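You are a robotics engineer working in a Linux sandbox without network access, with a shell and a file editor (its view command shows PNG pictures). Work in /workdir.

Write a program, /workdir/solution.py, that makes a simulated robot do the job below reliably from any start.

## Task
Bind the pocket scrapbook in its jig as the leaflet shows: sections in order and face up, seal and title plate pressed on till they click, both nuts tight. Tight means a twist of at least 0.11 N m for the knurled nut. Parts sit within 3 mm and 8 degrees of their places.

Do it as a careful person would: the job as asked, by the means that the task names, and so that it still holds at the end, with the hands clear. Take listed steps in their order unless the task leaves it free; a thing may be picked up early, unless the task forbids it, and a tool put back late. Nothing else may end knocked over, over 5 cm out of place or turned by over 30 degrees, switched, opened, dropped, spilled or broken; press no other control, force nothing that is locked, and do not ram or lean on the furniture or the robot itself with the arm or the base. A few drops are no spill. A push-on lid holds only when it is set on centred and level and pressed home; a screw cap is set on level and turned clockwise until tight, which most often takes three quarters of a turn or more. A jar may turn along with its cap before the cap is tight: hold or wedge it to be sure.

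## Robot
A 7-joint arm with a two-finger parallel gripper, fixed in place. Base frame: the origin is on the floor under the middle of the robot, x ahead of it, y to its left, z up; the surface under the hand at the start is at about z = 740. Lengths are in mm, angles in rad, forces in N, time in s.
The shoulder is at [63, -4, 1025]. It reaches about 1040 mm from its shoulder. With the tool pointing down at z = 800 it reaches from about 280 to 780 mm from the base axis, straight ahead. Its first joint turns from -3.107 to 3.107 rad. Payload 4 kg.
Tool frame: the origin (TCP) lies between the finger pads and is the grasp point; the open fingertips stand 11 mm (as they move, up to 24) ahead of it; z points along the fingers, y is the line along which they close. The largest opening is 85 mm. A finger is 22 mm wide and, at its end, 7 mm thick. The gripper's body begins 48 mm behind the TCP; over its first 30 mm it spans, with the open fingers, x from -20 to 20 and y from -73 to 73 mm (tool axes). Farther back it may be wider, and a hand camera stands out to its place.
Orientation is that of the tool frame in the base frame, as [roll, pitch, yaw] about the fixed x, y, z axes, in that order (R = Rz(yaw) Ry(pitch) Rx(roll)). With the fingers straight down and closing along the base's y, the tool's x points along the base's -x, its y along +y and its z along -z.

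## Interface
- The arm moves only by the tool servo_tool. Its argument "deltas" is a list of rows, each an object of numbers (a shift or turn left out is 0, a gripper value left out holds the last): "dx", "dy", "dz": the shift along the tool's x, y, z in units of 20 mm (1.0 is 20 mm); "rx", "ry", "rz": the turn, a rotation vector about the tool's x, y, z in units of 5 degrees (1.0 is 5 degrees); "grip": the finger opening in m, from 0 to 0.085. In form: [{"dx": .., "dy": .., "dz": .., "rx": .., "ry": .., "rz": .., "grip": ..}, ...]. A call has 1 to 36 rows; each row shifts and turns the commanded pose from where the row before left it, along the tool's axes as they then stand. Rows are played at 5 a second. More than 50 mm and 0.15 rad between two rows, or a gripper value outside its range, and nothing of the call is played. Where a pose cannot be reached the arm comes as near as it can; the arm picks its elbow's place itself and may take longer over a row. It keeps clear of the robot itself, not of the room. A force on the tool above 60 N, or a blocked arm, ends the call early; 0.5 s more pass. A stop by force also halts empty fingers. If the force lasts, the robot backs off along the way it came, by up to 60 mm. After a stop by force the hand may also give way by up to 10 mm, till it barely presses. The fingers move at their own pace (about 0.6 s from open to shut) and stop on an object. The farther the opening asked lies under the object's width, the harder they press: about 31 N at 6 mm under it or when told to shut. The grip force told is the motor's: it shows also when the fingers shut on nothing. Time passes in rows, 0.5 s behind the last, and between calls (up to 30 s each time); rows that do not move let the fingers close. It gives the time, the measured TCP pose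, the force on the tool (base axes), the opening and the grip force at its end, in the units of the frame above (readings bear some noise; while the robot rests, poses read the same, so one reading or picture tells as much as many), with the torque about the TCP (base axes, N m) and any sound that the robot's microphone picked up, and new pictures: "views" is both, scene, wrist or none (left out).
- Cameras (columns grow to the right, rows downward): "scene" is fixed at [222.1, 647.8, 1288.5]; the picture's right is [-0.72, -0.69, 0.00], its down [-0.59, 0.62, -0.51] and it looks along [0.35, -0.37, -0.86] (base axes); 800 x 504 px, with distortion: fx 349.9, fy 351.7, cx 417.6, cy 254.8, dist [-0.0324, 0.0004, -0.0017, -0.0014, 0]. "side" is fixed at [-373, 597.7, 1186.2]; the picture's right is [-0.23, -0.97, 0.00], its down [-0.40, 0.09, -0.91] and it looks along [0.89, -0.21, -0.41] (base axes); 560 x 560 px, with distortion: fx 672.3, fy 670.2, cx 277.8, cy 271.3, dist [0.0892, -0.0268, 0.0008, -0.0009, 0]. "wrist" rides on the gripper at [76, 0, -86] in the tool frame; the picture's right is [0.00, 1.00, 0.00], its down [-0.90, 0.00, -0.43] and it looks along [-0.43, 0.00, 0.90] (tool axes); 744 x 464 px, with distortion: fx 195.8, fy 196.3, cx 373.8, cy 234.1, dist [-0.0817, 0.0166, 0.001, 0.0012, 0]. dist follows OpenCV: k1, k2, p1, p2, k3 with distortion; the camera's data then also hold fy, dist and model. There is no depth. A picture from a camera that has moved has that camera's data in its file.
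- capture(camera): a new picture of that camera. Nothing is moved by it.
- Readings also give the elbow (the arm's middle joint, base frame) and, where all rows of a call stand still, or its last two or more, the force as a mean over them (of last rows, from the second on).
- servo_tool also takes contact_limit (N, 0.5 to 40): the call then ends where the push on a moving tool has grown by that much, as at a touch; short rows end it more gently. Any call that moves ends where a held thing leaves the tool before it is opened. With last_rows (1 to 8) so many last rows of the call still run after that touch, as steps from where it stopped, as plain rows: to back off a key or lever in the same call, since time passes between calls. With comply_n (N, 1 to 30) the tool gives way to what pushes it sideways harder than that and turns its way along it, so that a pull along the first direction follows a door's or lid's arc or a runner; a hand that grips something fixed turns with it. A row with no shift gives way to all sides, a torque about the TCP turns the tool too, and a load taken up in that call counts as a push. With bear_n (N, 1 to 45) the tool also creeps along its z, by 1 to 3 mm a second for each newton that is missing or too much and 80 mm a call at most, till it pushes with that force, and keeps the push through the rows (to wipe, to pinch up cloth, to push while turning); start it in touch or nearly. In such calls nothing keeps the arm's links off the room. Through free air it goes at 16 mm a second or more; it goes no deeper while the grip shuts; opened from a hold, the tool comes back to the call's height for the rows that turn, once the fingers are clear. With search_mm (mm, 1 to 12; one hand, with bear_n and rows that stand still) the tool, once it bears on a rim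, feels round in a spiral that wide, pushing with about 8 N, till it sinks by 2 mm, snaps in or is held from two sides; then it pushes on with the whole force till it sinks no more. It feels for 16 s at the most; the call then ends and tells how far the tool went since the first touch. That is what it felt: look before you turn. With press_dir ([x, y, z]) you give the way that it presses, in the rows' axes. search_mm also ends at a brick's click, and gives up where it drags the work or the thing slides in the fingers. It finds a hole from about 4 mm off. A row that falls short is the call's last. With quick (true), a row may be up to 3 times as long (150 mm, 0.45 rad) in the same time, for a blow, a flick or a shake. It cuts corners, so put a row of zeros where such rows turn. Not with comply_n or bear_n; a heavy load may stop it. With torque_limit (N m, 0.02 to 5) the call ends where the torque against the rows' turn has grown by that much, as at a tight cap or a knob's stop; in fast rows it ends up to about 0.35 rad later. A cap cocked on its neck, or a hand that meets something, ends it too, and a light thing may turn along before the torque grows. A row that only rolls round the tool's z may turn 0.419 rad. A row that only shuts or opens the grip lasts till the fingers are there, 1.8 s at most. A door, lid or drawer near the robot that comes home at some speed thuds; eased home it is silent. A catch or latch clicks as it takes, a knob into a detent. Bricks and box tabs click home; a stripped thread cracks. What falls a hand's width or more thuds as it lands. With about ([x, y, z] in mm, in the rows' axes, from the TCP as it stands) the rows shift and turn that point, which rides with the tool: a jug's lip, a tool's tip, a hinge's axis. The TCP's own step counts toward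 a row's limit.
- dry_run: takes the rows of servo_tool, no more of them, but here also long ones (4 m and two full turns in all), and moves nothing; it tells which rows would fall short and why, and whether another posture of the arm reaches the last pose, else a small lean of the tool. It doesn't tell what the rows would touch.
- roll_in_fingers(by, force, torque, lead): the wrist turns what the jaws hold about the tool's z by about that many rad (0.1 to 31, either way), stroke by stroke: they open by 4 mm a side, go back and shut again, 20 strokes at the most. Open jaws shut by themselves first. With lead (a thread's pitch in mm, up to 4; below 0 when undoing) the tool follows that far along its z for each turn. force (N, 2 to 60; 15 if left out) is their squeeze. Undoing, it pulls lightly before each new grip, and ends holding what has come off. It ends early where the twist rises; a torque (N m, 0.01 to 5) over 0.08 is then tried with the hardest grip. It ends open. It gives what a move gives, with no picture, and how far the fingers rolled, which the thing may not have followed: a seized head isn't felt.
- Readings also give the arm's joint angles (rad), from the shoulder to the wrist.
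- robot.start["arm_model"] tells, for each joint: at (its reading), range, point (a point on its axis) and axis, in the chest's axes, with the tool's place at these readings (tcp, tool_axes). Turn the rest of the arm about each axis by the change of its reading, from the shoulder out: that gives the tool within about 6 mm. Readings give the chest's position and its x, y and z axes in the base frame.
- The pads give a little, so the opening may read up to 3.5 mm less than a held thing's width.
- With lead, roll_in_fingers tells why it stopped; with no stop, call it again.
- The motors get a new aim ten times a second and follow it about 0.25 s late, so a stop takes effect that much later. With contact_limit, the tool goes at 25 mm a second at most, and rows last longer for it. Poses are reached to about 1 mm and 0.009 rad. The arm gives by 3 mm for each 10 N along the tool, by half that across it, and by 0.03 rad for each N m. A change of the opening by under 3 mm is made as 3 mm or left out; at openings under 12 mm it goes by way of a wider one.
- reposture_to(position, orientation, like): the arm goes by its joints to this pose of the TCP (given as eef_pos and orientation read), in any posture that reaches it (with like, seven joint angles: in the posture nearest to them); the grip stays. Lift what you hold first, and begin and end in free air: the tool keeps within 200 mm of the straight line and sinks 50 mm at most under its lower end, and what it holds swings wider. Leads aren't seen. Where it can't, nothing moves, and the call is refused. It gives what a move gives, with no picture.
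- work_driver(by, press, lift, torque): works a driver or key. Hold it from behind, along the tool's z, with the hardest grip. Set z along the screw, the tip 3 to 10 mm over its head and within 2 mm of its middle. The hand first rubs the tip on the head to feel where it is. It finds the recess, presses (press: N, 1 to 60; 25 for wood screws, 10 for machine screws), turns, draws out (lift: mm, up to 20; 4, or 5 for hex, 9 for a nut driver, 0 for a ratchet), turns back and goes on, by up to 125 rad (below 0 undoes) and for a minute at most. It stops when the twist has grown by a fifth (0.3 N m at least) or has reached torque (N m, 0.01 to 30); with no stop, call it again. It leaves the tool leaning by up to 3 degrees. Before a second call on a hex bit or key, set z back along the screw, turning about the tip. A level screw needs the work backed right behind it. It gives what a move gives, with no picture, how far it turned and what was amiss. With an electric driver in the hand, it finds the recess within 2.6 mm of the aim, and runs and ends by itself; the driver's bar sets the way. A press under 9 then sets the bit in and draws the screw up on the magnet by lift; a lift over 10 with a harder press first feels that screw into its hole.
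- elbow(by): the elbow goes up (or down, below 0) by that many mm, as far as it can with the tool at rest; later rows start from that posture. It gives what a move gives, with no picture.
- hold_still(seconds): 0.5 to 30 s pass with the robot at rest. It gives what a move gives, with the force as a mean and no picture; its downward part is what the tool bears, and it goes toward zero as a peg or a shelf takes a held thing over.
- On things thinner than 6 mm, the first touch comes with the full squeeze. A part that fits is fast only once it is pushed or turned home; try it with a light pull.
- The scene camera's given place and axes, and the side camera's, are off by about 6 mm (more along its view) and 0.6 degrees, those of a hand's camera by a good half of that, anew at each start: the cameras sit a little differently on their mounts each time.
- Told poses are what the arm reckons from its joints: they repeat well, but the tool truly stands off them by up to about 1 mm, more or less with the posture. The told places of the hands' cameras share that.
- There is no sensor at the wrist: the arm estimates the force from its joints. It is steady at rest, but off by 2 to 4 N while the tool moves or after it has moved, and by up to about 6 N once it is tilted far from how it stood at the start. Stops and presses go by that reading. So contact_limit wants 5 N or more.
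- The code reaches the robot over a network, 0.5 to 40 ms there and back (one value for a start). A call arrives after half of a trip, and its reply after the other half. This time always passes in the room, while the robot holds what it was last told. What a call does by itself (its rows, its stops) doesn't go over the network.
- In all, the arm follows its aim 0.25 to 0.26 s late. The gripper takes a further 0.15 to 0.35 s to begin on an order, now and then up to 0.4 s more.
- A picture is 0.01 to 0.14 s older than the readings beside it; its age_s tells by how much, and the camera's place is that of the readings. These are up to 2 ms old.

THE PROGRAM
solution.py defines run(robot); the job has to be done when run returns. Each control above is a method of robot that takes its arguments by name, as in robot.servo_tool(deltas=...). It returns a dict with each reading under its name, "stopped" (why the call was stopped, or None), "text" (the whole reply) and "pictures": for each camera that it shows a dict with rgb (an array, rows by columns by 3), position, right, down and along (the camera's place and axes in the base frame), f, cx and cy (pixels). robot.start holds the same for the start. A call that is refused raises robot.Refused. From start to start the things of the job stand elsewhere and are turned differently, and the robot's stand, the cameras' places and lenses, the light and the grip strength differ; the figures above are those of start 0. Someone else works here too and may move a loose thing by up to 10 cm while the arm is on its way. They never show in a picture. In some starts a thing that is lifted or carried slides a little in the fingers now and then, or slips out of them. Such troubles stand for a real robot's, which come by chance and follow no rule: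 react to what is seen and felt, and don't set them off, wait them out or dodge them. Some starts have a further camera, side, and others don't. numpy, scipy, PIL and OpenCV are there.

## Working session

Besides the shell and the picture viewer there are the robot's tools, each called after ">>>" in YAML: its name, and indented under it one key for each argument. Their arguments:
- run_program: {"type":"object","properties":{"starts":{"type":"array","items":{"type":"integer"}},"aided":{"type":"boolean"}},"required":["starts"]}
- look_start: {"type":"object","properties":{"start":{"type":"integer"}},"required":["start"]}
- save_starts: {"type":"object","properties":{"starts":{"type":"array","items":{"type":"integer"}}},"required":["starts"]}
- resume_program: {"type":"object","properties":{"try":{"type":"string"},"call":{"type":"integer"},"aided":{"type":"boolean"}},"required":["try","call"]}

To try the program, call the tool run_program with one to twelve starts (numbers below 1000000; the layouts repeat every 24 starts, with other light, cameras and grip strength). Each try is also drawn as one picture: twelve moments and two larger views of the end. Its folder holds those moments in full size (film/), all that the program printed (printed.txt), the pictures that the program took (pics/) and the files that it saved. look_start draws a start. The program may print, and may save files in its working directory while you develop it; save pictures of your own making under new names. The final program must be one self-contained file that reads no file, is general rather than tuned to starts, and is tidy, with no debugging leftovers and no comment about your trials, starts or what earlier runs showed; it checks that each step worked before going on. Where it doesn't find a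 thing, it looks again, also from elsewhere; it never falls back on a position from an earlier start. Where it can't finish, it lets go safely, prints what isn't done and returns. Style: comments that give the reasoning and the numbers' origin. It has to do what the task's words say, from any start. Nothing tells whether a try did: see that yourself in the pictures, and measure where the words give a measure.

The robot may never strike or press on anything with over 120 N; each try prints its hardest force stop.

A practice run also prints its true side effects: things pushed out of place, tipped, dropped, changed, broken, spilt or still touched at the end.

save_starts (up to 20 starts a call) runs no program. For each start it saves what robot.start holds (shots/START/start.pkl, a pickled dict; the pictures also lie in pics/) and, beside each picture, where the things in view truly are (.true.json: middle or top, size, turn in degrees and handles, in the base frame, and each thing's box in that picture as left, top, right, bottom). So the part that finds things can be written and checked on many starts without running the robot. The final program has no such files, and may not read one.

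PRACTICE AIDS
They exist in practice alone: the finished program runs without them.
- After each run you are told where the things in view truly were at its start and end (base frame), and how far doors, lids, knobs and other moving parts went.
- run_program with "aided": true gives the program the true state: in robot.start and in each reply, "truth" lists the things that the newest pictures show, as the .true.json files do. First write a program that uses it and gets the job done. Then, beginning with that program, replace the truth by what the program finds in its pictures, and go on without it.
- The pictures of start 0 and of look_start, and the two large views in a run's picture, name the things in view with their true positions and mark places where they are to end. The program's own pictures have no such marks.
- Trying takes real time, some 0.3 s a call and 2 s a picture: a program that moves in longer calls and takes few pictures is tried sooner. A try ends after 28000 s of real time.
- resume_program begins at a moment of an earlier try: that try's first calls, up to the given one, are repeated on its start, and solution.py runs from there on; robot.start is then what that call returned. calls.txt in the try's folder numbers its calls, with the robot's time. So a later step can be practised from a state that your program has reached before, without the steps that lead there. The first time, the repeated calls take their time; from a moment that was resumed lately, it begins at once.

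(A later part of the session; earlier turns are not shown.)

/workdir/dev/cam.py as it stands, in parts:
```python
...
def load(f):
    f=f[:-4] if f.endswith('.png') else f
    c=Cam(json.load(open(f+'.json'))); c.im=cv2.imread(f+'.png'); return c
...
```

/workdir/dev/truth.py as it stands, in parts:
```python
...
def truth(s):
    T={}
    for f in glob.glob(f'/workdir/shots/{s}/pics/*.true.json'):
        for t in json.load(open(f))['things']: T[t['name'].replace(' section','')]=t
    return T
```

View /workdir/view/a.png

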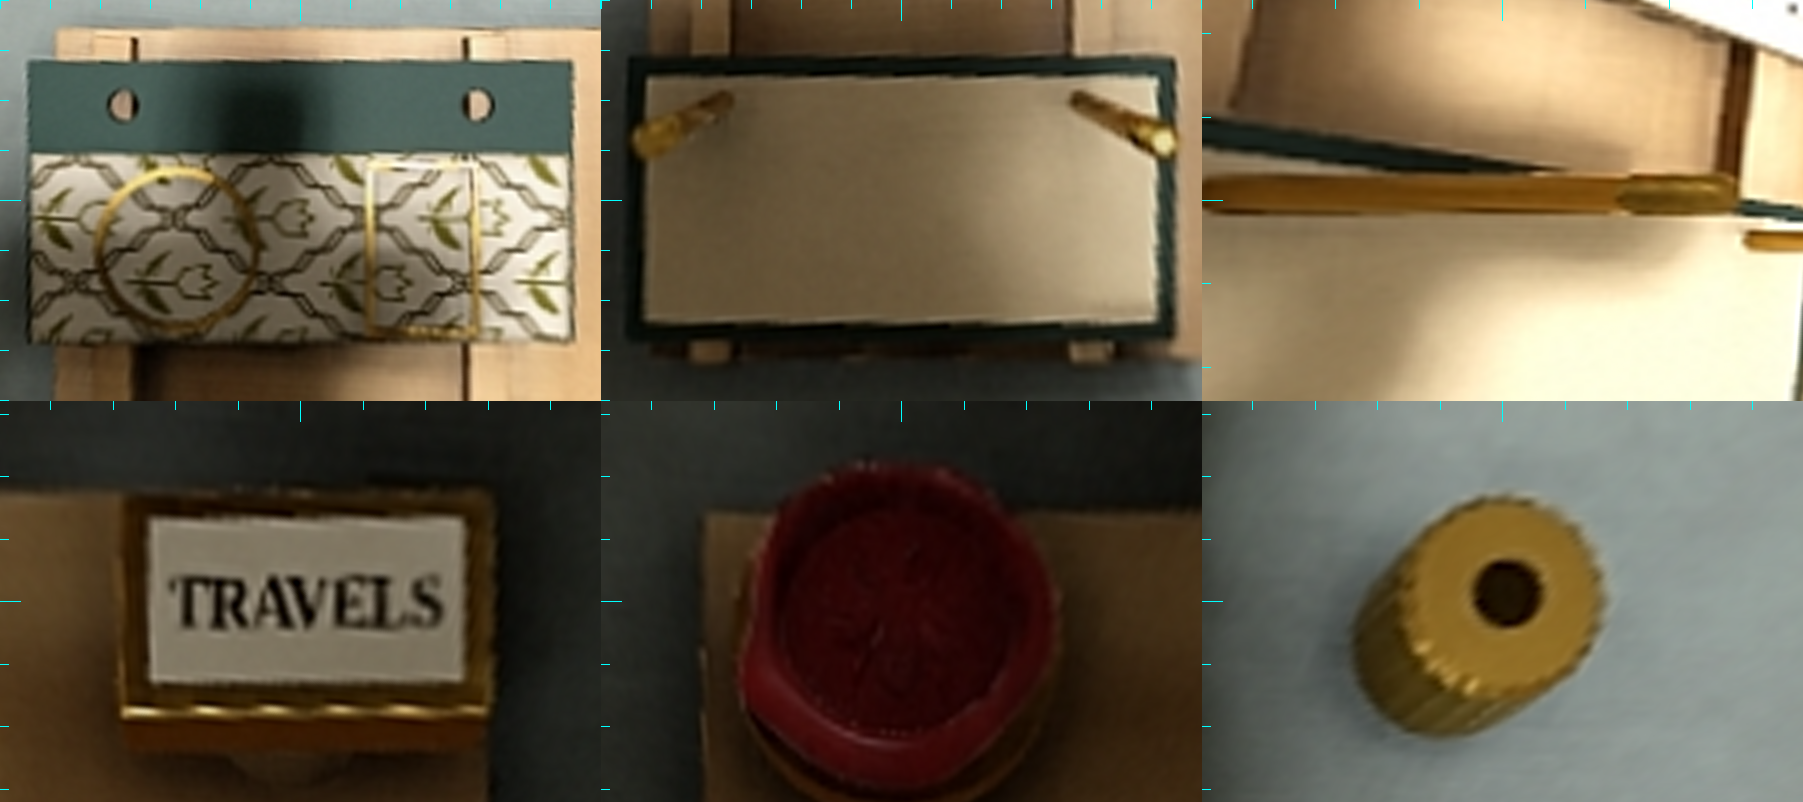

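```bash
cd /workdir; ls; ls dev src; cat src/00_head.py src/10_camera.py
```

```text
dev
pics
runs
shots
solution.py
src
start0
sv
view
dev:
cam.py
lib.py
mont.py
mosaic.py
mounts.json
t1.py
t2.py
truth.py
xlib.py

src:
00_head.py
10_camera.py
"""Binds the pocket scrapbook."""
import math

import cv2
import numpy as np
from scipy.optimize import linear_sum_assignment
from scipy.spatial.transform import Rotation


# ---------------------------------------------------------------- geometry

UP = np.array([0.0, 0.0, 1.0])


def heading(angle):
    """Level unit vector at this angle from the base's x."""
    return np.array([math.cos(angle), math.sin(angle), 0.0])


def bearing(vector):
    return math.atan2(vector[1], vector[0])


def wrap(angle):
    return (angle + math.pi) % (2 * math.pi) - math.pi


def turn(rotation_vector):
    return cv2.Rodrigues(np.asarray(rotation_vector, float))[0]


def turn_vector(matrix):
    return Rotation.from_matrix(matrix).as_rotvec()


def unit(vectors):
    return vectors / (np.linalg.norm(vectors, axis=-1, keepdims=True) + 1e-12)


def at_height(point, z):
    return np.array([point[0], point[1], z], float)


def level_gap(a, b):
    return math.hypot(a[0] - b[0], a[1] - b[1])


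class Pose:
    """A frame: origin p (mm) and axes R (columns). pose(points) gives its points in the parent frame."""

    def __init__(self, p, R=np.eye(3)):
        self.p, self.R = np.array(p, float), np.array(R, float)

    @staticmethod
    def level(p, yaw):
        return Pose(p, turn(UP * yaw))

    def __call__(self, points):
        return np.asarray(points, float) @ self.R.T + self.p

    def __matmul__(self, other):
        return Pose(self(other.p), self.R @ other.R)

    def local(self, points):
        return (np.asarray(points, float) - self.p) @ self.R

    def inverse(self):
        return Pose(-self.p @ self.R, self.R.T)

    def shifted(self, by):
        return Pose(self.p + by, self.R)

    def nudged(self, six):
        """Shifted by six[:3] and turned about its own origin by six[3:], both in the parent's axes."""
        return Pose(self.p + six[:3], turn(six[3:]) @ self.R)

    def spun(self, angle):
        return Pose(self.p, self.R @ turn(UP * angle))

    @property
    def yaw(self):
        return bearing(self.R[:, 0])

    @property
    def tilt(self):
        return math.acos(min(1.0, abs(self.R[2, 2])))


# ---------------------------------------------------------------- pictures

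def fingertip(opening):
    """How far the fingertips stand ahead of the TCP; felt by touching the table at these openings."""
    return float(np.interp(opening, [0, 16, 28, 40, 54, 66, 85], [24.0, 24.3, 23.9, 22.8, 20.6, 17.4, 11.0]))


def box_corners(xs, ys, zs):
    return np.array([(x, y, z) for x in xs for y in ys for z in zs], float)


def hand_hulls(opening):
    """Convex pieces that cover the gripper, in the tool frame: body, then pad and links of each finger."""
    tip, half = fingertip(opening), opening / 2
    hulls = [np.vstack([box_corners((-20, 20), (-35, 35), (-48,)), box_corners((-38, 38), (-45, 45), (-75, -100))])]
    for side in (-1, 1):
        knuckle = box_corners((-14, 14), (side * half, side * (half + 15)), (tip - 36,))
        hulls.append(np.vstack([box_corners((-11, 11), (side * half, side * (half + 7.5)), (tip,)), knuckle]))
        hulls.append(np.vstack([knuckle, box_corners((-20, 20), (side * (half + 2), side * (half + 22)), (tip - 48,)),
                                box_corners((-20, 20), (side * 8, side * (64 + half / 4)), (-62, -90))]))
    return hulls


class View:
    """One picture and its camera. mount is the found error of the hand camera's told pose, in its own axes."""

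    def __init__(self, picture, mount=np.zeros(6), tool=None, opening=0.0):
        self.rgb = np.asarray(picture["rgb"], np.float32)
        u, _, vt = np.linalg.svd(np.array([picture["right"], picture["down"], picture["along"]], float).T)
        self.told = Pose(picture["position"], u @ vt)
        self.focal = np.array([picture["f"], picture.get("fy", picture["f"])], float)
        self.middle = np.array([picture["cx"], picture["cy"]], float)
        self.dist = np.array(picture.get("dist", np.zeros(5)), float)
        self.tool, self.opening = tool, opening
        self.remount(mount)
        self.clear = np.ones(self.rgb.shape[:2], np.uint8)
        if tool is not None:
            for hull in hand_hulls(opening):
                self.blank(tool(hull))

    def remount(self, mount):
        self.camera = self.told @ Pose(mount[:3], turn(mount[3:]))

    def project(self, points):
        local = self.camera.local(points)
        depth = np.maximum(local[..., 2], 1.0)
        x, y = local[..., 0] / depth, local[..., 1] / depth
        r2 = np.minimum(x * x + y * y, 9.0)  # the lens polynomial means nothing far outside the picture
        k1, k2, p1, p2, k3 = self.dist
        gain = 1 + r2 * (k1 + r2 * (k2 + r2 * k3))
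        bent = np.stack([x * gain + 2 * p1 * x * y + p2 * (r2 + 2 * x * x),
                         y * gain + p1 * (r2 + 2 * y * y) + 2 * p2 * x * y], -1)
        return np.where(local[..., 2:] > 1.0, bent * self.focal + self.middle, -1e4)

    def blank(self, hull, margin=3):
        """Leaves out the part of the picture that a convex body covers."""
        # Points between the corners follow the bent outline that the wide lens gives a straight edge.
        dense = np.vstack([hull * share + hull[:, None] * (1 - share) for share in (0.25, 0.5)]).reshape(-1, 3)
        pixels = self.project(dense[self.camera.local(dense)[:, 2] > 5])
        if len(pixels) > 2:
            outline = cv2.convexHull(np.clip(pixels, -3000, 3000).round().astype(np.int32))
            cv2.fillConvexPoly(self.clear, outline, 0)
            cv2.polylines(self.clear, [outline], True, 0, 2 * margin)

    def sample(self, pixels):
        """Colours at these pixels, and whether each lies in the picture and clear of the hand."""
        grid = pixels.reshape(pixels.shape[0], -1, 2).astype(np.float32)
        colours = cv2.remap(self.rgb, grid, None, cv2.INTER_CUBIC, borderMode=cv2.BORDER_REPLICATE)
        seen = cv2.remap(self.clear, grid, None, cv2.INTER_NEAREST) > 0
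        return colours.reshape(pixels.shape[:-1] + (3,)), seen.reshape(pixels.shape[:-1])

    def sees(self, points):
        return self.sample(self.project(np.atleast_2d(points)))[1]

    def plan(self, pose, half, step):
        """The picture redrawn on a plane: rows run along the pose's y, columns along its x."""
        xs, ys = (np.arange(-round(h / step), round(h / step) + 1) * step for h in half)
        points = pose(np.stack(np.broadcast_arrays(xs[None, :], ys[:, None], 0.0), -1))
        return self.sample(self.project(points)) + (points,)


# ---------------------------------------------------------------- fitting outlines to pictures

SAMPLES = 6  # per piece of an outline; their mean profile evens out grain and printed patterns


class Outline:
    """Short pieces of a thing's edges in its own frame.

    points, out (away from the thing) and along are pieces x SAMPLES x 3. sign is +1 where the outside is the
    brighter side, -1 where it is the darker, 0 where that isn't known.
    """

    def __init__(self, points, out, along, sign=0, weight=1.0):
        self.points = np.asarray(points, float)
        self.out, self.along = (np.broadcast_to(v, self.points.shape) for v in (out, along))
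        self.sign, self.weight = (np.broadcast_to(v, len(self.points)).astype(float) for v in (sign, weight))

    def __add__(self, other):
        return Outline(*(np.concatenate([getattr(self, name), getattr(other, name)])
                         for name in ("points", "out", "along", "sign", "weight")))

    def only(self, keep):
        return Outline(self.points[keep], self.out[keep], self.along[keep], self.sign[keep], self.weight[keep])

    def facing(self, eye):
        """Tangent of the angle under which the wall below each piece is seen; below 0 the wall is hidden."""
        sight = eye - self.points.mean(1)
        return (sight * self.out.mean(1)).sum(1) / np.maximum(sight[:, 2], 1.0)

    def upper_rim(self, eye):
        """A wall in view adds its foot as a second edge close by, so its rim is trusted less."""
        return Outline(self.points, self.out, self.along, self.sign,
                       self.weight * np.where(self.facing(eye) > 0.03, 0.3, 1.0))

    def silhouette(self, eye, height):
        """The outer edge of a body of one colour: the foot of walls in view, the rim of the others."""
        drop = np.where(self.facing(eye) > 0, height, 0.0)[:, None, None] * UP
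        return Outline(self.points - drop, self.out, self.along, self.sign, self.weight)


def spread(pieces):
    return ((np.arange(pieces * SAMPLES) + 0.5) / (pieces * SAMPLES)).reshape(pieces, SAMPLES, 1)


def line(start, end, out, piece=10.0, **kind):
    start, end = np.asarray(start, float), np.asarray(end, float)
    pieces = max(1, round(np.linalg.norm(end - start) / piece))
    return Outline(start + spread(pieces) * (end - start), out, unit(end - start), **kind)


def polygon(corners, z=0.0, trim=1.5, piece=10.0, **kind):
    """Sides of a polygon, each cut short by trim at its corners, which blur rounds off."""
    corners = np.array([at_height(c, z) for c in corners])
    following = np.roll(corners, -1, 0)
    sense = np.sign(np.cross(corners, following)[:, 2].sum())
    sides = [line(a + unit(b - a) * trim, b - unit(b - a) * trim, sense * np.cross(unit(b - a), UP), piece, **kind)
             for a, b in zip(corners, following)]
    return sum(sides[1:], sides[0])


def rectangle(half, **kind):
    x, y = half
    return polygon([(x, -y), (x, y), (-x, y), (-x, -y)], **kind)


def circle(centre, radius, pieces=8, **kind):
    angles = spread(pieces)[..., 0] * 2 * math.pi
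    out = np.stack([np.cos(angles), np.sin(angles), 0 * angles], -1)
    return Outline(np.asarray(centre, float) + radius * out, out, np.cross(UP, out), **kind)


def rod(eye, foot, low, high, radius, **kind):
    """The two silhouette lines of an upright rod."""
    foot = np.asarray(foot, float)
    sight = at_height(eye - foot, 0.0)
    side = unit(np.cross(UP, sight))
    left, right = (line(foot + s * radius * side + low * UP, foot + s * radius * side + high * UP, s * side, **kind)
                   for s in (-1, 1))
    return left + right


class Edges:
    """Where a picture shows the pieces of an outline, looked for within reach pixels of a supposed pose."""

    def __init__(self, view, outline, pose, reach):
        world = pose(outline.points)
        pixels = view.project(world)
        along = unit(view.project(world + 0.5 * outline.along @ pose.R.T) - pixels)
        normal = along[..., ::-1] * [1, -1]
        outward = view.project(world + 0.5 * outline.out @ pose.R.T) - pixels
        normal = normal * np.where((normal * outward).sum(-1, keepdims=True) < 0, -1, 1)
        steps = np.arange(-reach - 1.0, reach + 1.01, 0.25)
        colours, seen = view.sample(pixels[:, :, None] + normal[:, :, None] * steps[:, None])
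        profile = colours.mean(1)
        # The step over 1.5 pixels, relative to the brightness there, so that shade and full light count alike.
        step = (profile[:, 6:] - profile[:, :-6]) / (profile.mean((1, 2)) + 40)[:, None, None]
        strength = np.sqrt((step ** 2).mean(-1))
        strength[step.mean(-1) * outline.sign[:, None] < 0] = 0
        offsets, inner = steps[4:-4], strength[:, 1:-1]
        peak = (inner >= strength[:, :-2]) & (inner > strength[:, 2:])
        best = (peak * inner * np.exp(-(offsets / reach) ** 2)).argmax(1)
        rows = np.arange(len(best))
        before, top, after = (strength[rows, best + k] for k in range(3))
        offset = offsets[best] + 0.125 * (before - after) / np.minimum(before - 2 * top + after, -1e-6)
        visible = seen[:, :, len(steps) // 2 - 4:len(steps) // 2 + 5].all((1, 2)) & seen[rows, :, best + 4].all(1)
        found = visible & peak[rows, best] & (top > 0.025)
        self.view, self.outline, self.found, self.visible = view, outline, found, visible
        self.points, self.normal = outline.points[found], normal[found]
        self.target = (pixels * normal).sum(-1).mean(1)[found] + offset[found]
        self.weight = (outline.weight * np.minimum(top / 0.12, 1.0))[found]

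    def errors(self, pose):
        return (self.view.project(pose(self.points)) * self.normal).sum(-1).mean(1) - self.target


EDGE_NOISE = 0.35  # pixels; the scatter of a piece about a good fit


class Fit:
    """The pose of a thing from its outline in one or more views.

    shape(eye) gives the outline as seen from eye (in the thing's frame). The guess holds the result with the
    spreads in sigma (mm, rad; base axes). Where mount is given, the hand camera's mount is refined too.
    support is the share of the pieces in sight that lie on an edge; shown is the share in sight.
    """

    def __init__(self, views, shape, guess, sigma, reaches=(5, 3, 2, 1.5), mount=None):
        sigma = np.array(sigma if mount is None else (*sigma, *MOUNT_SIGMA), float)
        state = np.zeros(6) if mount is None else np.r_[np.zeros(6), mount]

        def pose_at(values):
            if mount is not None:
                for view in views:
                    view.remount(values[6:])
            return guess.nudged(values[:6])

        def errors_at(values):
            pose = pose_at(values)
            return np.concatenate([e.errors(pose) for e in edges])

        probe = np.tile([1e-2] * 3 + [1e-4] * 3, len(state) // 6)
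        for reach in reaches:
            pose = pose_at(state)
            edges = [Edges(view, shape(pose.local(view.camera.p)), pose, reach) for view in views]
            weight = np.concatenate([e.weight for e in edges])
            errors = errors_at(state)
            slopes = np.stack([errors_at(state + d) - errors for d in np.diag(probe)], 1) / probe
            change = np.zeros(len(state))
            for width in np.geomspace(reach, max(reach / 4, 0.5), 6):  # stray edges lose their say step by step
                trust = weight / (1 + ((errors + slopes @ change) / width) ** 2) ** 2 / EDGE_NOISE ** 2
                normal = slopes.T @ (slopes * trust[:, None]) + np.diag(sigma ** -2)
                change = -np.linalg.solve(normal, slopes.T @ (trust * errors) + state / sigma ** 2)
            state = state + change
        self.pose, self.mount, self.edges = pose_at(state), state[6:], edges
        self.spread = np.sqrt(np.diag(np.linalg.inv(normal)))
        in_sight = sum((e.outline.weight * e.visible).sum() for e in edges)
        self.support = (weight * np.exp(-(errors_at(state) / 0.9) ** 2)).sum() / max(in_sight, 1e-6)
        self.shown = in_sight / sum(e.outline.weight.sum() for e in edges)


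# The hand camera is told to be off by about 3.5 mm (more along its view) and 0.35 degrees.
MOUNT_SIGMA = (5.0, 5.0, 10.0, 0.01, 0.01, 0.01)
```

```bash
cd /workdir; cat dev/xlib.py dev/lib.py dev/t2.py dev/mont.py; cat solution.py | tail -90
```

```text
import numpy as np, math, time, sys, os, json
from scipy.spatial.transform import Rotation as Rot
def down(yaw):
    # tool x along yaw (deg), z down
    a=math.radians(yaw); x=np.array([math.cos(a),math.sin(a),0]); z=np.array([0,0,-1.]); return np.c_[x,np.cross(z,x),z]
class A:
    def __init__(s,robot):
        s.r=robot; s.last=robot.start; s.sync()
    def sync(s):
        s.p=np.array(s.last['eef_pos'],float); s.R=Rot.from_euler('xyz',s.last['orientation']).as_matrix()
    def rows(s,p,R,step=40,rstep=0.14):
        p=np.array(p,float); rv=Rot.from_matrix(s.R.T@R).as_rotvec()
        n=max(1,int(np.ceil(max(np.linalg.norm(p-s.p)/step,np.linalg.norm(rv)/rstep))))
        out=[];Rc=s.R.copy()
        for i in range(n):
            d=Rc.T@(p-s.p)/n/20; r=np.degrees(rv/n)/5
            out.append(dict(dx=d[0],dy=d[1],dz=d[2],rx=r[0],ry=r[1],rz=r[2])); Rc=Rc@Rot.from_rotvec(rv/n).as_matrix()
        return out
    def go(s,p,R=None,grip=None,step=40,views=None,still=0,**k):
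        s.sync()
        if R is None:R=s.R
        rows=s.rows(p,R,step)+[{'dx':0} for _ in range(still)]
        if grip is not None: rows[0]['grip']=grip/1000
        while rows:
            kk=dict(k)
            if views and len(rows)<=36: kk['views']=views
            s.last=s.r.servo_tool(deltas=[{a:float(b) for a,b in r.items()} for r in rows[:36]],**kk); rows=rows[36:]
        L=s.last; s.sync()
        print('go',np.round(p,1),'->',L['eef_pos'],'rerr',np.round(np.degrees(Rot.from_matrix(R.T@s.R).as_rotvec()),2),'F',L['force'],'op',L['opening'],L['grip_force'],'stop',L['stopped'],'t',L['time_s'])
        return L
import glob,json,sys,os,time
sys.path.insert(0,'/workdir/dev')
from mont import mont
for _f in sorted(glob.glob('/workdir/src/*.py')): exec(compile(open(_f).read(),_f,'exec'),globals())
np.set_printoptions(precision=2,suppress=True,linewidth=170)
def lv(f,mount=np.zeros(6)):
    d=json.load(open(f+'.json')); d['rgb']=cv2.imread(f+'.png')[...,::-1]
    tool=Pose(d['eef'],Rotation.from_euler('xyz',d['ori']).as_matrix()) if 'eef' in d else None
    v=View(d,np.array(d['mount']) if mount is None else mount,tool,d.get('opening',0)); v.d=d; return v
def sv(s,k,mount=np.zeros(6)): return lv(f'/workdir/sv/{s}/v{k:02d}',mount)
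def tr(s): return {k.replace(' section',''):v for k,v in json.load(open(f'/workdir/sv/{s}/truth.json')).items()}
def tpose(t,z=None): return Pose.level(t['centre'][:2]+[t['foot_top_z'][1] if z is None else z],math.radians(t['yaw']))
def draw(view,shape,pose,S=3,pad=15,size=None,edges=True):
    o=shape(pose.local(view.camera.p)); uv=view.project(pose(o.points)); f=uv.reshape(-1,2)
    H,W=view.rgb.shape[:2]
    lo=np.clip(f.min(0)-pad,0,[W-20,H-20]).astype(int); hi=np.clip(f.max(0)+pad,lo+20,[W,H]).astype(int)
    if size: S=min(size[0]/(hi-lo)[0],size[1]/(hi-lo)[1])
    im=cv2.resize(view.rgb[lo[1]:hi[1],lo[0]:hi[0],::-1].clip(0,255).astype(np.uint8),None,fx=S,fy=S,interpolation=cv2.INTER_CUBIC)
    if not edges: return im
    e=Edges(view,o,pose,1.5); err=np.full(len(uv),9.); err[e.found]=e.errors(pose)
    for p,er,vis in zip(uv,err,e.visible):
        for q in p[1::3]: cv2.circle(im,tuple((((q-lo+.5)*S-.5)*16).round().astype(int)),14,(255,128,0) if not vis else (0,255,0) if abs(er)<.7 else (0,0,255),-1,cv2.LINE_AA,4)
    return im
from lib import *
from scipy.optimize import least_squares
ix,iy,ox,oy,ax,ay,h=28.6,54.7,36.6,62.7,14.7,36.7,5.6
b=[polygon([(sx*x,sy*y) for x,y in ((ix,iy),(ax,iy),(ax,oy),(ox,oy),(ox,ay),(ix,ay))],z=h,sign=1) for sx in(-1,1) for sy in(-1,1)]
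b=sum(b[1:],b[0]); r=rectangle((50,75),piece=15)
jig=lambda eye: b.silhouette(eye,h)+r.upper_rim(eye)
M={}
for s in range(24):
    V=[sv(s,k) for k in (1,2,3,4,5)]; g=tpose(tr(s)['binding jig'],757)
    M[s]=Fit(V,jig,g,(10,10,.1,.002,.002,.1),(12,8,5,3,2,1.5),np.zeros(6)).mount.tolist()
json.dump(M,open('mounts.json','w'))
m=np.array(M[0]);F=sorted(glob.glob('/workdir/runs/005_start0/pics/*wrist.png'))[1:]
C=[lv(f[:-4],m) for f in F];T=tr(0)
def ov(v,pose,half,step):
    im=v.plan(pose,half,step)[0][::-1,:,::-1].clip(0,255).astype(np.uint8).copy();H,W=im.shape[:2]
    d=10 if half[0]>30 else 5
    for x in range(-100,101,d):
        cv2.line(im,(int(W/2+x/step),0),(int(W/2+x/step),8 if x else 20),(255,255,0),1);cv2.line(im,(0,int(H/2+x/step)),(8 if x else 20,int(H/2+x/step)),(255,255,0),1)
    return im
def board(half,hx,hy,hr):
    o=rectangle(half);hs=circle((hx,hy,0),hr,4)+circle((hx,-hy,0),hr,4)
    return lambda eye:o.upper_rim(eye)+hs
def dims(make,d0,V,pose,sig):
    d=np.array(d0,float)
    for it in range(3):
        f=Fit(V,make(d),pose,sig,(4,2,1.5))
        def res(x):
            p=f.pose.nudged(np.r_[x[-4:-1],0,0,x[-1]]);o=[]
            for v,e in zip(V,f.edges):
                P=make(x[:-4])(f.pose.local(v.camera.p)).points
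                o.append(((v.project(p(P[e.found]))*e.normal).sum(-1).mean(1)-e.target)*np.sqrt(e.weight))
            return np.r_[np.concatenate(o),x[-2]*.3/sig[2]]
        d=least_squares(res,np.r_[d,0,0,0,0],loss='cauchy',f_scale=.4).x[:-4]
    return d,f
if __name__=='__main__':
  for n,k,half in (('music',11,(27,53)),('blue patterned',12,(27,53)),('front cover',13,(28,54)),('brass spine strip',14,(8,51))):
    D=[];Z=[]
    for s in range(0,24,2):
        v=sv(s,k,np.array(M[s]));p=tpose(tr(s)[n])
        d,f=dims(lambda d:board(half,*d),(-19 if half[0]>10 else 0,35,3),[v],p,(5,5,3,.002,.002,.1));D.append(d);Z.append(f.pose.p[2])
    print(n,np.median(D,0),np.std(D,0),np.median(Z),np.std(Z))
  f=Fit([C[2]],board((28,54),-19,35,3),tpose(T['front cover']),(5,5,3,.002,.002,.1));print(f.pose.p)
  ims=[ov(C[2],f.pose.spun(math.pi/2),(60,40),.2)]
  f=Fit([C[5]],lambda e:rectangle((25,51),sign=-1),tpose(T['back cover'],755.5),(5,5,3,.002,.002,.1));print(f.pose.p)
  ims.append(ov(C[5],f.pose.spun(math.pi/2),(60,40),.2))
  # post seen from the side
  for k,sy in((12,-1),):
    foot=f.pose([-19,35*sy,0]);e=unit(at_height(C[k].camera.p-foot,0));ims.append(ov(C[k],Pose(foot+UP*35,np.c_[UP,np.cross(e,UP),e]),(36,24),.12))
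  ims.append(ov(C[7],tpose(T['title plate'],756),(24,16),.08))
  ims.append(ov(C[6],tpose(T['bee seal medallion'],758),(24,16),.08))
  ims.append(ov(C[11],Pose.level([501,592,749],0),(24,16),.08))
  mont(ims,'/workdir/view/a.png',3)
import sys,cv2,numpy as np
def mont(files,out,cols=3,w=None,labels=None):
    ims=[cv2.imread(f) if isinstance(f,str) else f for f in files]
    if w: ims=[cv2.resize(i,(w,int(i.shape[0]*w/i.shape[1])),interpolation=cv2.INTER_AREA if w<i.shape[1] else cv2.INTER_CUBIC) for i in ims]
    H=max(i.shape[0] for i in ims);W=max(i.shape[1] for i in ims)
    rows=(len(ims)+cols-1)//cols
    o=np.zeros((rows*H,cols*W,3),np.uint8)
    for k,i in enumerate(ims):
        i=i.copy()
        if labels: cv2.putText(i,str(labels[k]),(4,18),0,0.6,(0,255,255),2)
        o[k//cols*H:k//cols*H+i.shape[0],k%cols*W:k%cols*W+i.shape[1]]=i
    cv2.imwrite(out,o)
if __name__=='__main__':
    mont(sys.argv[4:],sys.argv[1],int(sys.argv[2]),int(sys.argv[3]) or None,[f.split('/')[-1][:-4] for f in sys.argv[4:]])
import numpy as np, math, time, sys, os, json
from scipy.spatial.transform import Rotation as Rot
def down(yaw):
    # tool x along yaw (deg), z down
    a=math.radians(yaw); x=np.array([math.cos(a),math.sin(a),0]); z=np.array([0,0,-1.]); return np.c_[x,np.cross(z,x),z]
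class A:
    def __init__(s,robot):
        s.r=robot; s.last=robot.start; s.sync()
    def sync(s):
        s.p=np.array(s.last['eef_pos'],float); s.R=Rot.from_euler('xyz',s.last['orientation']).as_matrix()
    def rows(s,p,R,step=40,rstep=0.14):
        p=np.array(p,float); rv=Rot.from_matrix(s.R.T@R).as_rotvec()
        n=max(1,int(np.ceil(max(np.linalg.norm(p-s.p)/step,np.linalg.norm(rv)/rstep))))
        out=[];Rc=s.R.copy()
        for i in range(n):
            d=Rc.T@(p-s.p)/n/20; r=np.degrees(rv/n)/5
            out.append(dict(dx=d[0],dy=d[1],dz=d[2],rx=r[0],ry=r[1],rz=r[2])); Rc=Rc@Rot.from_rotvec(rv/n).as_matrix()
        return out
    def go(s,p,R=None,grip=None,step=40,views=None,still=0,**k):
        s.sync()
        if R is None:R=s.R
        rows=s.rows(p,R,step)+[{'dx':0} for _ in range(still)]
        if grip is not None: rows[0]['grip']=grip/1000
        while rows:
            kk=dict(k)
            if views and len(rows)<=36: kk['views']=views
            s.last=s.r.servo_tool(deltas=[{a:float(b) for a,b in r.items()} for r in rows[:36]],**kk); rows=rows[36:]
        L=s.last; s.sync()
        print('go',np.round(p,1),'->',L['eef_pos'],'rerr',np.round(np.degrees(Rot.from_matrix(R.T@s.R).as_rotvec()),2),'F',L['force'],'op',L['opening'],L['grip_force'],'stop',L['stopped'],'t',L['time_s'])
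        return L
def run(robot):
    a=A(robot); log=[]
    T={t['name']:t for t in robot.start['truth']}
    def shot(tag,p,R,grip=None):
        a.sync(); rows=a.rows(p,R)+[{'dx':0}]*2
        if grip is not None: rows[0]['grip']=grip/1000; rows+=[{'dx':0}]*2
        while rows:
            a.last=L=robot.servo_tool(deltas=[{k:float(v) for k,v in r.items()} for r in rows[:36]],**({'views':'wrist'} if len(rows)<=36 else {})); rows=rows[36:]
        for t in L.get('truth',[]): T[t['name']]=t
        P=L['pictures']['wrist']; a.sync()
        import cv2
        cv2.imwrite(f'v{len(log):02d}.png',P['rgb'][...,::-1])
        d={k:(v.tolist() if hasattr(v,'tolist') else v) for k,v in P.items() if k!='rgb'}
        d.update(tag=tag,eef=L['eef_pos'],ori=L['orientation'],opening=L['opening'],q=L['joint angles'],err=float(np.linalg.norm(a.p-p)))
        json.dump(d,open(f'v{len(log):02d}.json','w')); log.append(d)
    az=lambda p: math.degrees(math.atan2(p[1],p[0]-60))
    def turn(p,y):
        a.sync(); cur=math.degrees(math.atan2(a.R[1,0],a.R[0,0])); rel=(cur-az(a.p)+180)%360-180
        if abs(rel)>100:
            a.last=robot.servo_tool(deltas=[{'rz':rel/5/2/8}]*8)
    turn(a.p,0)
    shot('first',a.p,down(az(a.p)),0)
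    j=T['binding jig']; J=np.array(j['centre'][:2]+[0.]); y=j['yaw']
    if math.sin(math.radians(az(J)-y))<0: y+=180
    ex=np.array([math.cos(math.radians(y)),math.sin(math.radians(y)),0]); ey=np.array([-ex[1],ex[0],0]); Z=np.array([0,0,1.])
    shot('high',J-ey*60+Z*960,down(y+90))
    for d in (-90,-30,30,90): shot('cal',J+Z*865,down(az(J)+d))
    def lim(p):
        r=p[:2]-[60,0]; n=np.linalg.norm(r); m=math.sqrt(720**2-(p[2]+309.5-1025)**2)
        if n>m: p[:2]=np.array([60,0])+r*m/n
        return p
    shot('right',lim(J+ex*215-ey*110+Z*900),down(y+90))
    shot('right2',lim(J+ex*215+ey*10+Z*900),down(y+90))
    shot('left',lim(J-ex*240-ey*110+Z*900),down(y+90))
    shot('left2',lim(J-ex*400+ey*20+Z*930),down(y+90))
    b=T['back cover']; shot('back',lim(np.array(b['centre'][:2]+[875.])-ey*30),down(y+90),85)
    for n in ('music section','blue patterned section','front cover'):
        t=T[n]; shot(n,lim(np.array(t['centre'][:2]+[850.])-ey*20),down(t['yaw']+90),70)
    t=T['brass spine strip']; shot('strip',lim(np.array(t['centre'][:2]+[850.])-ey*60),down(y+90),40)
    t=T['title plate']; shot('tray',lim(np.array(t['centre'][:2]+[850.])-ey*40-ex*30),down(y+90),50)
    json.dump(T,open('truth.json','w'))
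```

View /workdir/start0/pics/000_scene.png

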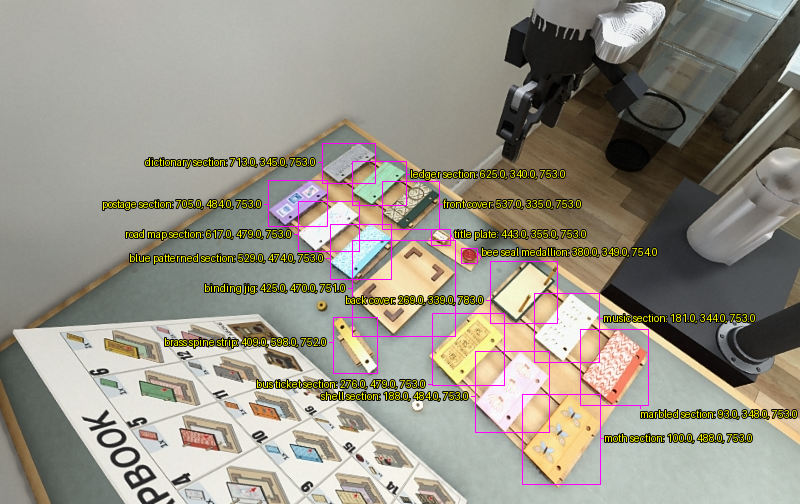

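```bash
cd /workdir; cat dev/mosaic.py; python -c "
import json
T=json.load(open('sv/0/truth.json'))
for k,v in T.items(): print(k,v)
"; ls runs
```

```text
import sys;sys.path.insert(0,'/workdir/dev')
from cam import *
from mont import mont
import math
def frame(s):
    T=json.load(open(f'/workdir/sv/{s}/truth.json'));j=T['binding jig'];J=np.array(j['centre'][:2]+[745.]);y=j['yaw']
    if math.sin(math.atan2(J[1],J[0]-60)-math.radians(y))<0:y+=180
    ex=np.array([math.cos(math.radians(y)),math.sin(math.radians(y)),0]);ey=np.array([-ex[1],ex[0],0]);return J,ex,ey,T
def mos(s,res=1.7,w=1100,h=500,cx=-80):
    J,ex,ey,T=frame(s);o=J+ex*cx
    xs=(np.arange(int(w/res))+.5)*res-w/2; ys=h/2-(np.arange(int(h/res))+.5)*res
    P=o+xs[None,:,None]*ex+ys[:,None,None]*ey
    best=np.full(P.shape[:2],1e9);out=np.zeros(P.shape[:2]+(3,),np.uint8)
    for k in (1,6,7,8,9):
        c=load(f'/workdir/sv/{s}/v{k:02d}');uv=c.proj(P).astype(np.float32);q=(P-c.p)@c.R
        ok=(q[...,2]>50)&(uv[...,0]>0)&(uv[...,0]<743)&(uv[...,1]>0)&(uv[...,1]<463)&~((uv[...,1]>240+np.abs(uv[...,0]-374)*.35)&(np.abs(uv[...,0]-374)<210))
        d=np.where(ok,np.linalg.norm(P-c.p,axis=-1),1e9);m=d<best;best[m]=d[m]
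        out[m]=cv2.remap(c.im,uv[...,0],uv[...,1],cv2.INTER_LINEAR)[m]
    b=np.array([60,0,745])-o;cv2.circle(out,(int((b@ex+w/2)/res),int((h/2-b@ey)/res)),int(720/res),(0,0,255),1)
    return out
if __name__=='__main__':
    mont([mos(s) for s in range(12)],'/workdir/view/a.png',3,None,range(12))
    mont([mos(s) for s in range(12,24)],'/workdir/view/b.png',3,None,range(12,24))
binding jig {'name': 'binding jig', 'centre': [425.0, 470.0, 751.0], 'size': [100.0, 150.0, 23.0], 'yaw': 0.0, 'tilt': 0, 'foot_top_z': [740.0, 763.0]}
back cover {'name': 'back cover', 'centre': [269.0, 339.0, 783.0], 'size': [56.0, 108.0, 63.0], 'yaw': -3.0, 'tilt': 0, 'foot_top_z': [751.0, 814.0]}
road map section {'name': 'road map section', 'centre': [617.0, 479.0, 753.0], 'size': [54.0, 106.0, 4.0], 'yaw': 1.0, 'tilt': 0, 'foot_top_z': [751.0, 755.0]}
marbled section {'name': 'marbled section', 'centre': [93.0, 348.0, 753.0], 'size': [54.0, 106.0, 4.0], 'yaw': -2.0, 'tilt': 0, 'foot_top_z': [751.0, 755.0]}
ledger section {'name': 'ledger section', 'centre': [625.0, 340.0, 753.0], 'size': [54.0, 106.0, 4.0], 'yaw': 5.0, 'tilt': 0, 'foot_top_z': [751.0, 755.0]}
bus ticket section {'name': 'bus ticket section', 'centre': [276.0, 479.0, 753.0], 'size': [54.0, 106.0, 4.0], 'yaw': -4.0, 'tilt': 0, 'foot_top_z': [751.0, 755.0]}
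postage section {'name': 'postage section', 'centre': [705.0, 484.0, 753.0], 'size': [54.0, 106.0, 4.0], 'yaw': 1.0, 'tilt': 0, 'foot_top_z': [751.0, 755.0]}
music section {'name': 'music section', 'centre': [181.0, 344.0, 753.0], 'size': [54.0, 106.0, 4.0], 'yaw': -2.0, 'tilt': 0, 'foot_top_z': [751.0, 755.0]}
blue patterned section {'name': 'blue patterned section', 'centre': [529.0, 474.0, 753.0], 'size': [54.0, 106.0, 4.0], 'yaw': 5.0, 'tilt': 0, 'foot_top_z': [751.0, 755.0]}
moth section {'name': 'moth section', 'centre': [100.0, 488.0, 753.0], 'size': [54.0, 106.0, 4.0], 'yaw': -4.0, 'tilt': 0, 'foot_top_z': [751.0, 755.0]}
dictionary section {'name': 'dictionary section', 'centre': [713.0, 345.0, 753.0], 'size': [54.0, 106.0, 4.0], 'yaw': 1.0, 'tilt': 0, 'foot_top_z': [751.0, 755.0]}
shell section {'name': 'shell section', 'centre': [188.0, 484.0, 753.0], 'size': [54.0, 106.0, 4.0], 'yaw': -2.0, 'tilt': 0, 'foot_top_z': [751.0, 755.0]}
front cover {'name': 'front cover', 'centre': [537.0, 335.0, 753.0], 'size': [56.0, 108.0, 5.0], 'yaw': 3.0, 'tilt': 0, 'foot_top_z': [751.0, 755.0]}
brass spine strip {'name': 'brass spine strip', 'centre': [409.0, 598.0, 752.0], 'size': [16.0, 102.0, 3.0], 'yaw': 82.0, 'tilt': 0, 'foot_top_z': [751.0, 754.0]}
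bee seal medallion {'name': 'bee seal medallion', 'centre': [380.0, 349.0, 754.0], 'size': [28.0, 28.0, 7.0], 'yaw': 5.0, 'tilt': 0, 'foot_top_z': [751.0, 758.0]}
title plate {'name': 'title plate', 'centre': [443.0, 355.0, 753.0], 'size': [30.0, 18.0, 5.0], 'yaw': 5.0, 'tilt': 0, 'foot_top_z': [751.0, 756.0]}
002_start1
004_start0
005_start0
006_start0
007_start0
008_start0
008_start1
008_start10
008_start11
008_start2
008_start3
008_start4
008_start5
008_start6
008_start7
008_start8
008_start9
009_start12
009_start13
009_start14
009_start15
009_start16
009_start17
009_start18
009_start19
009_start20
009_start21
009_start22
009_start23
```

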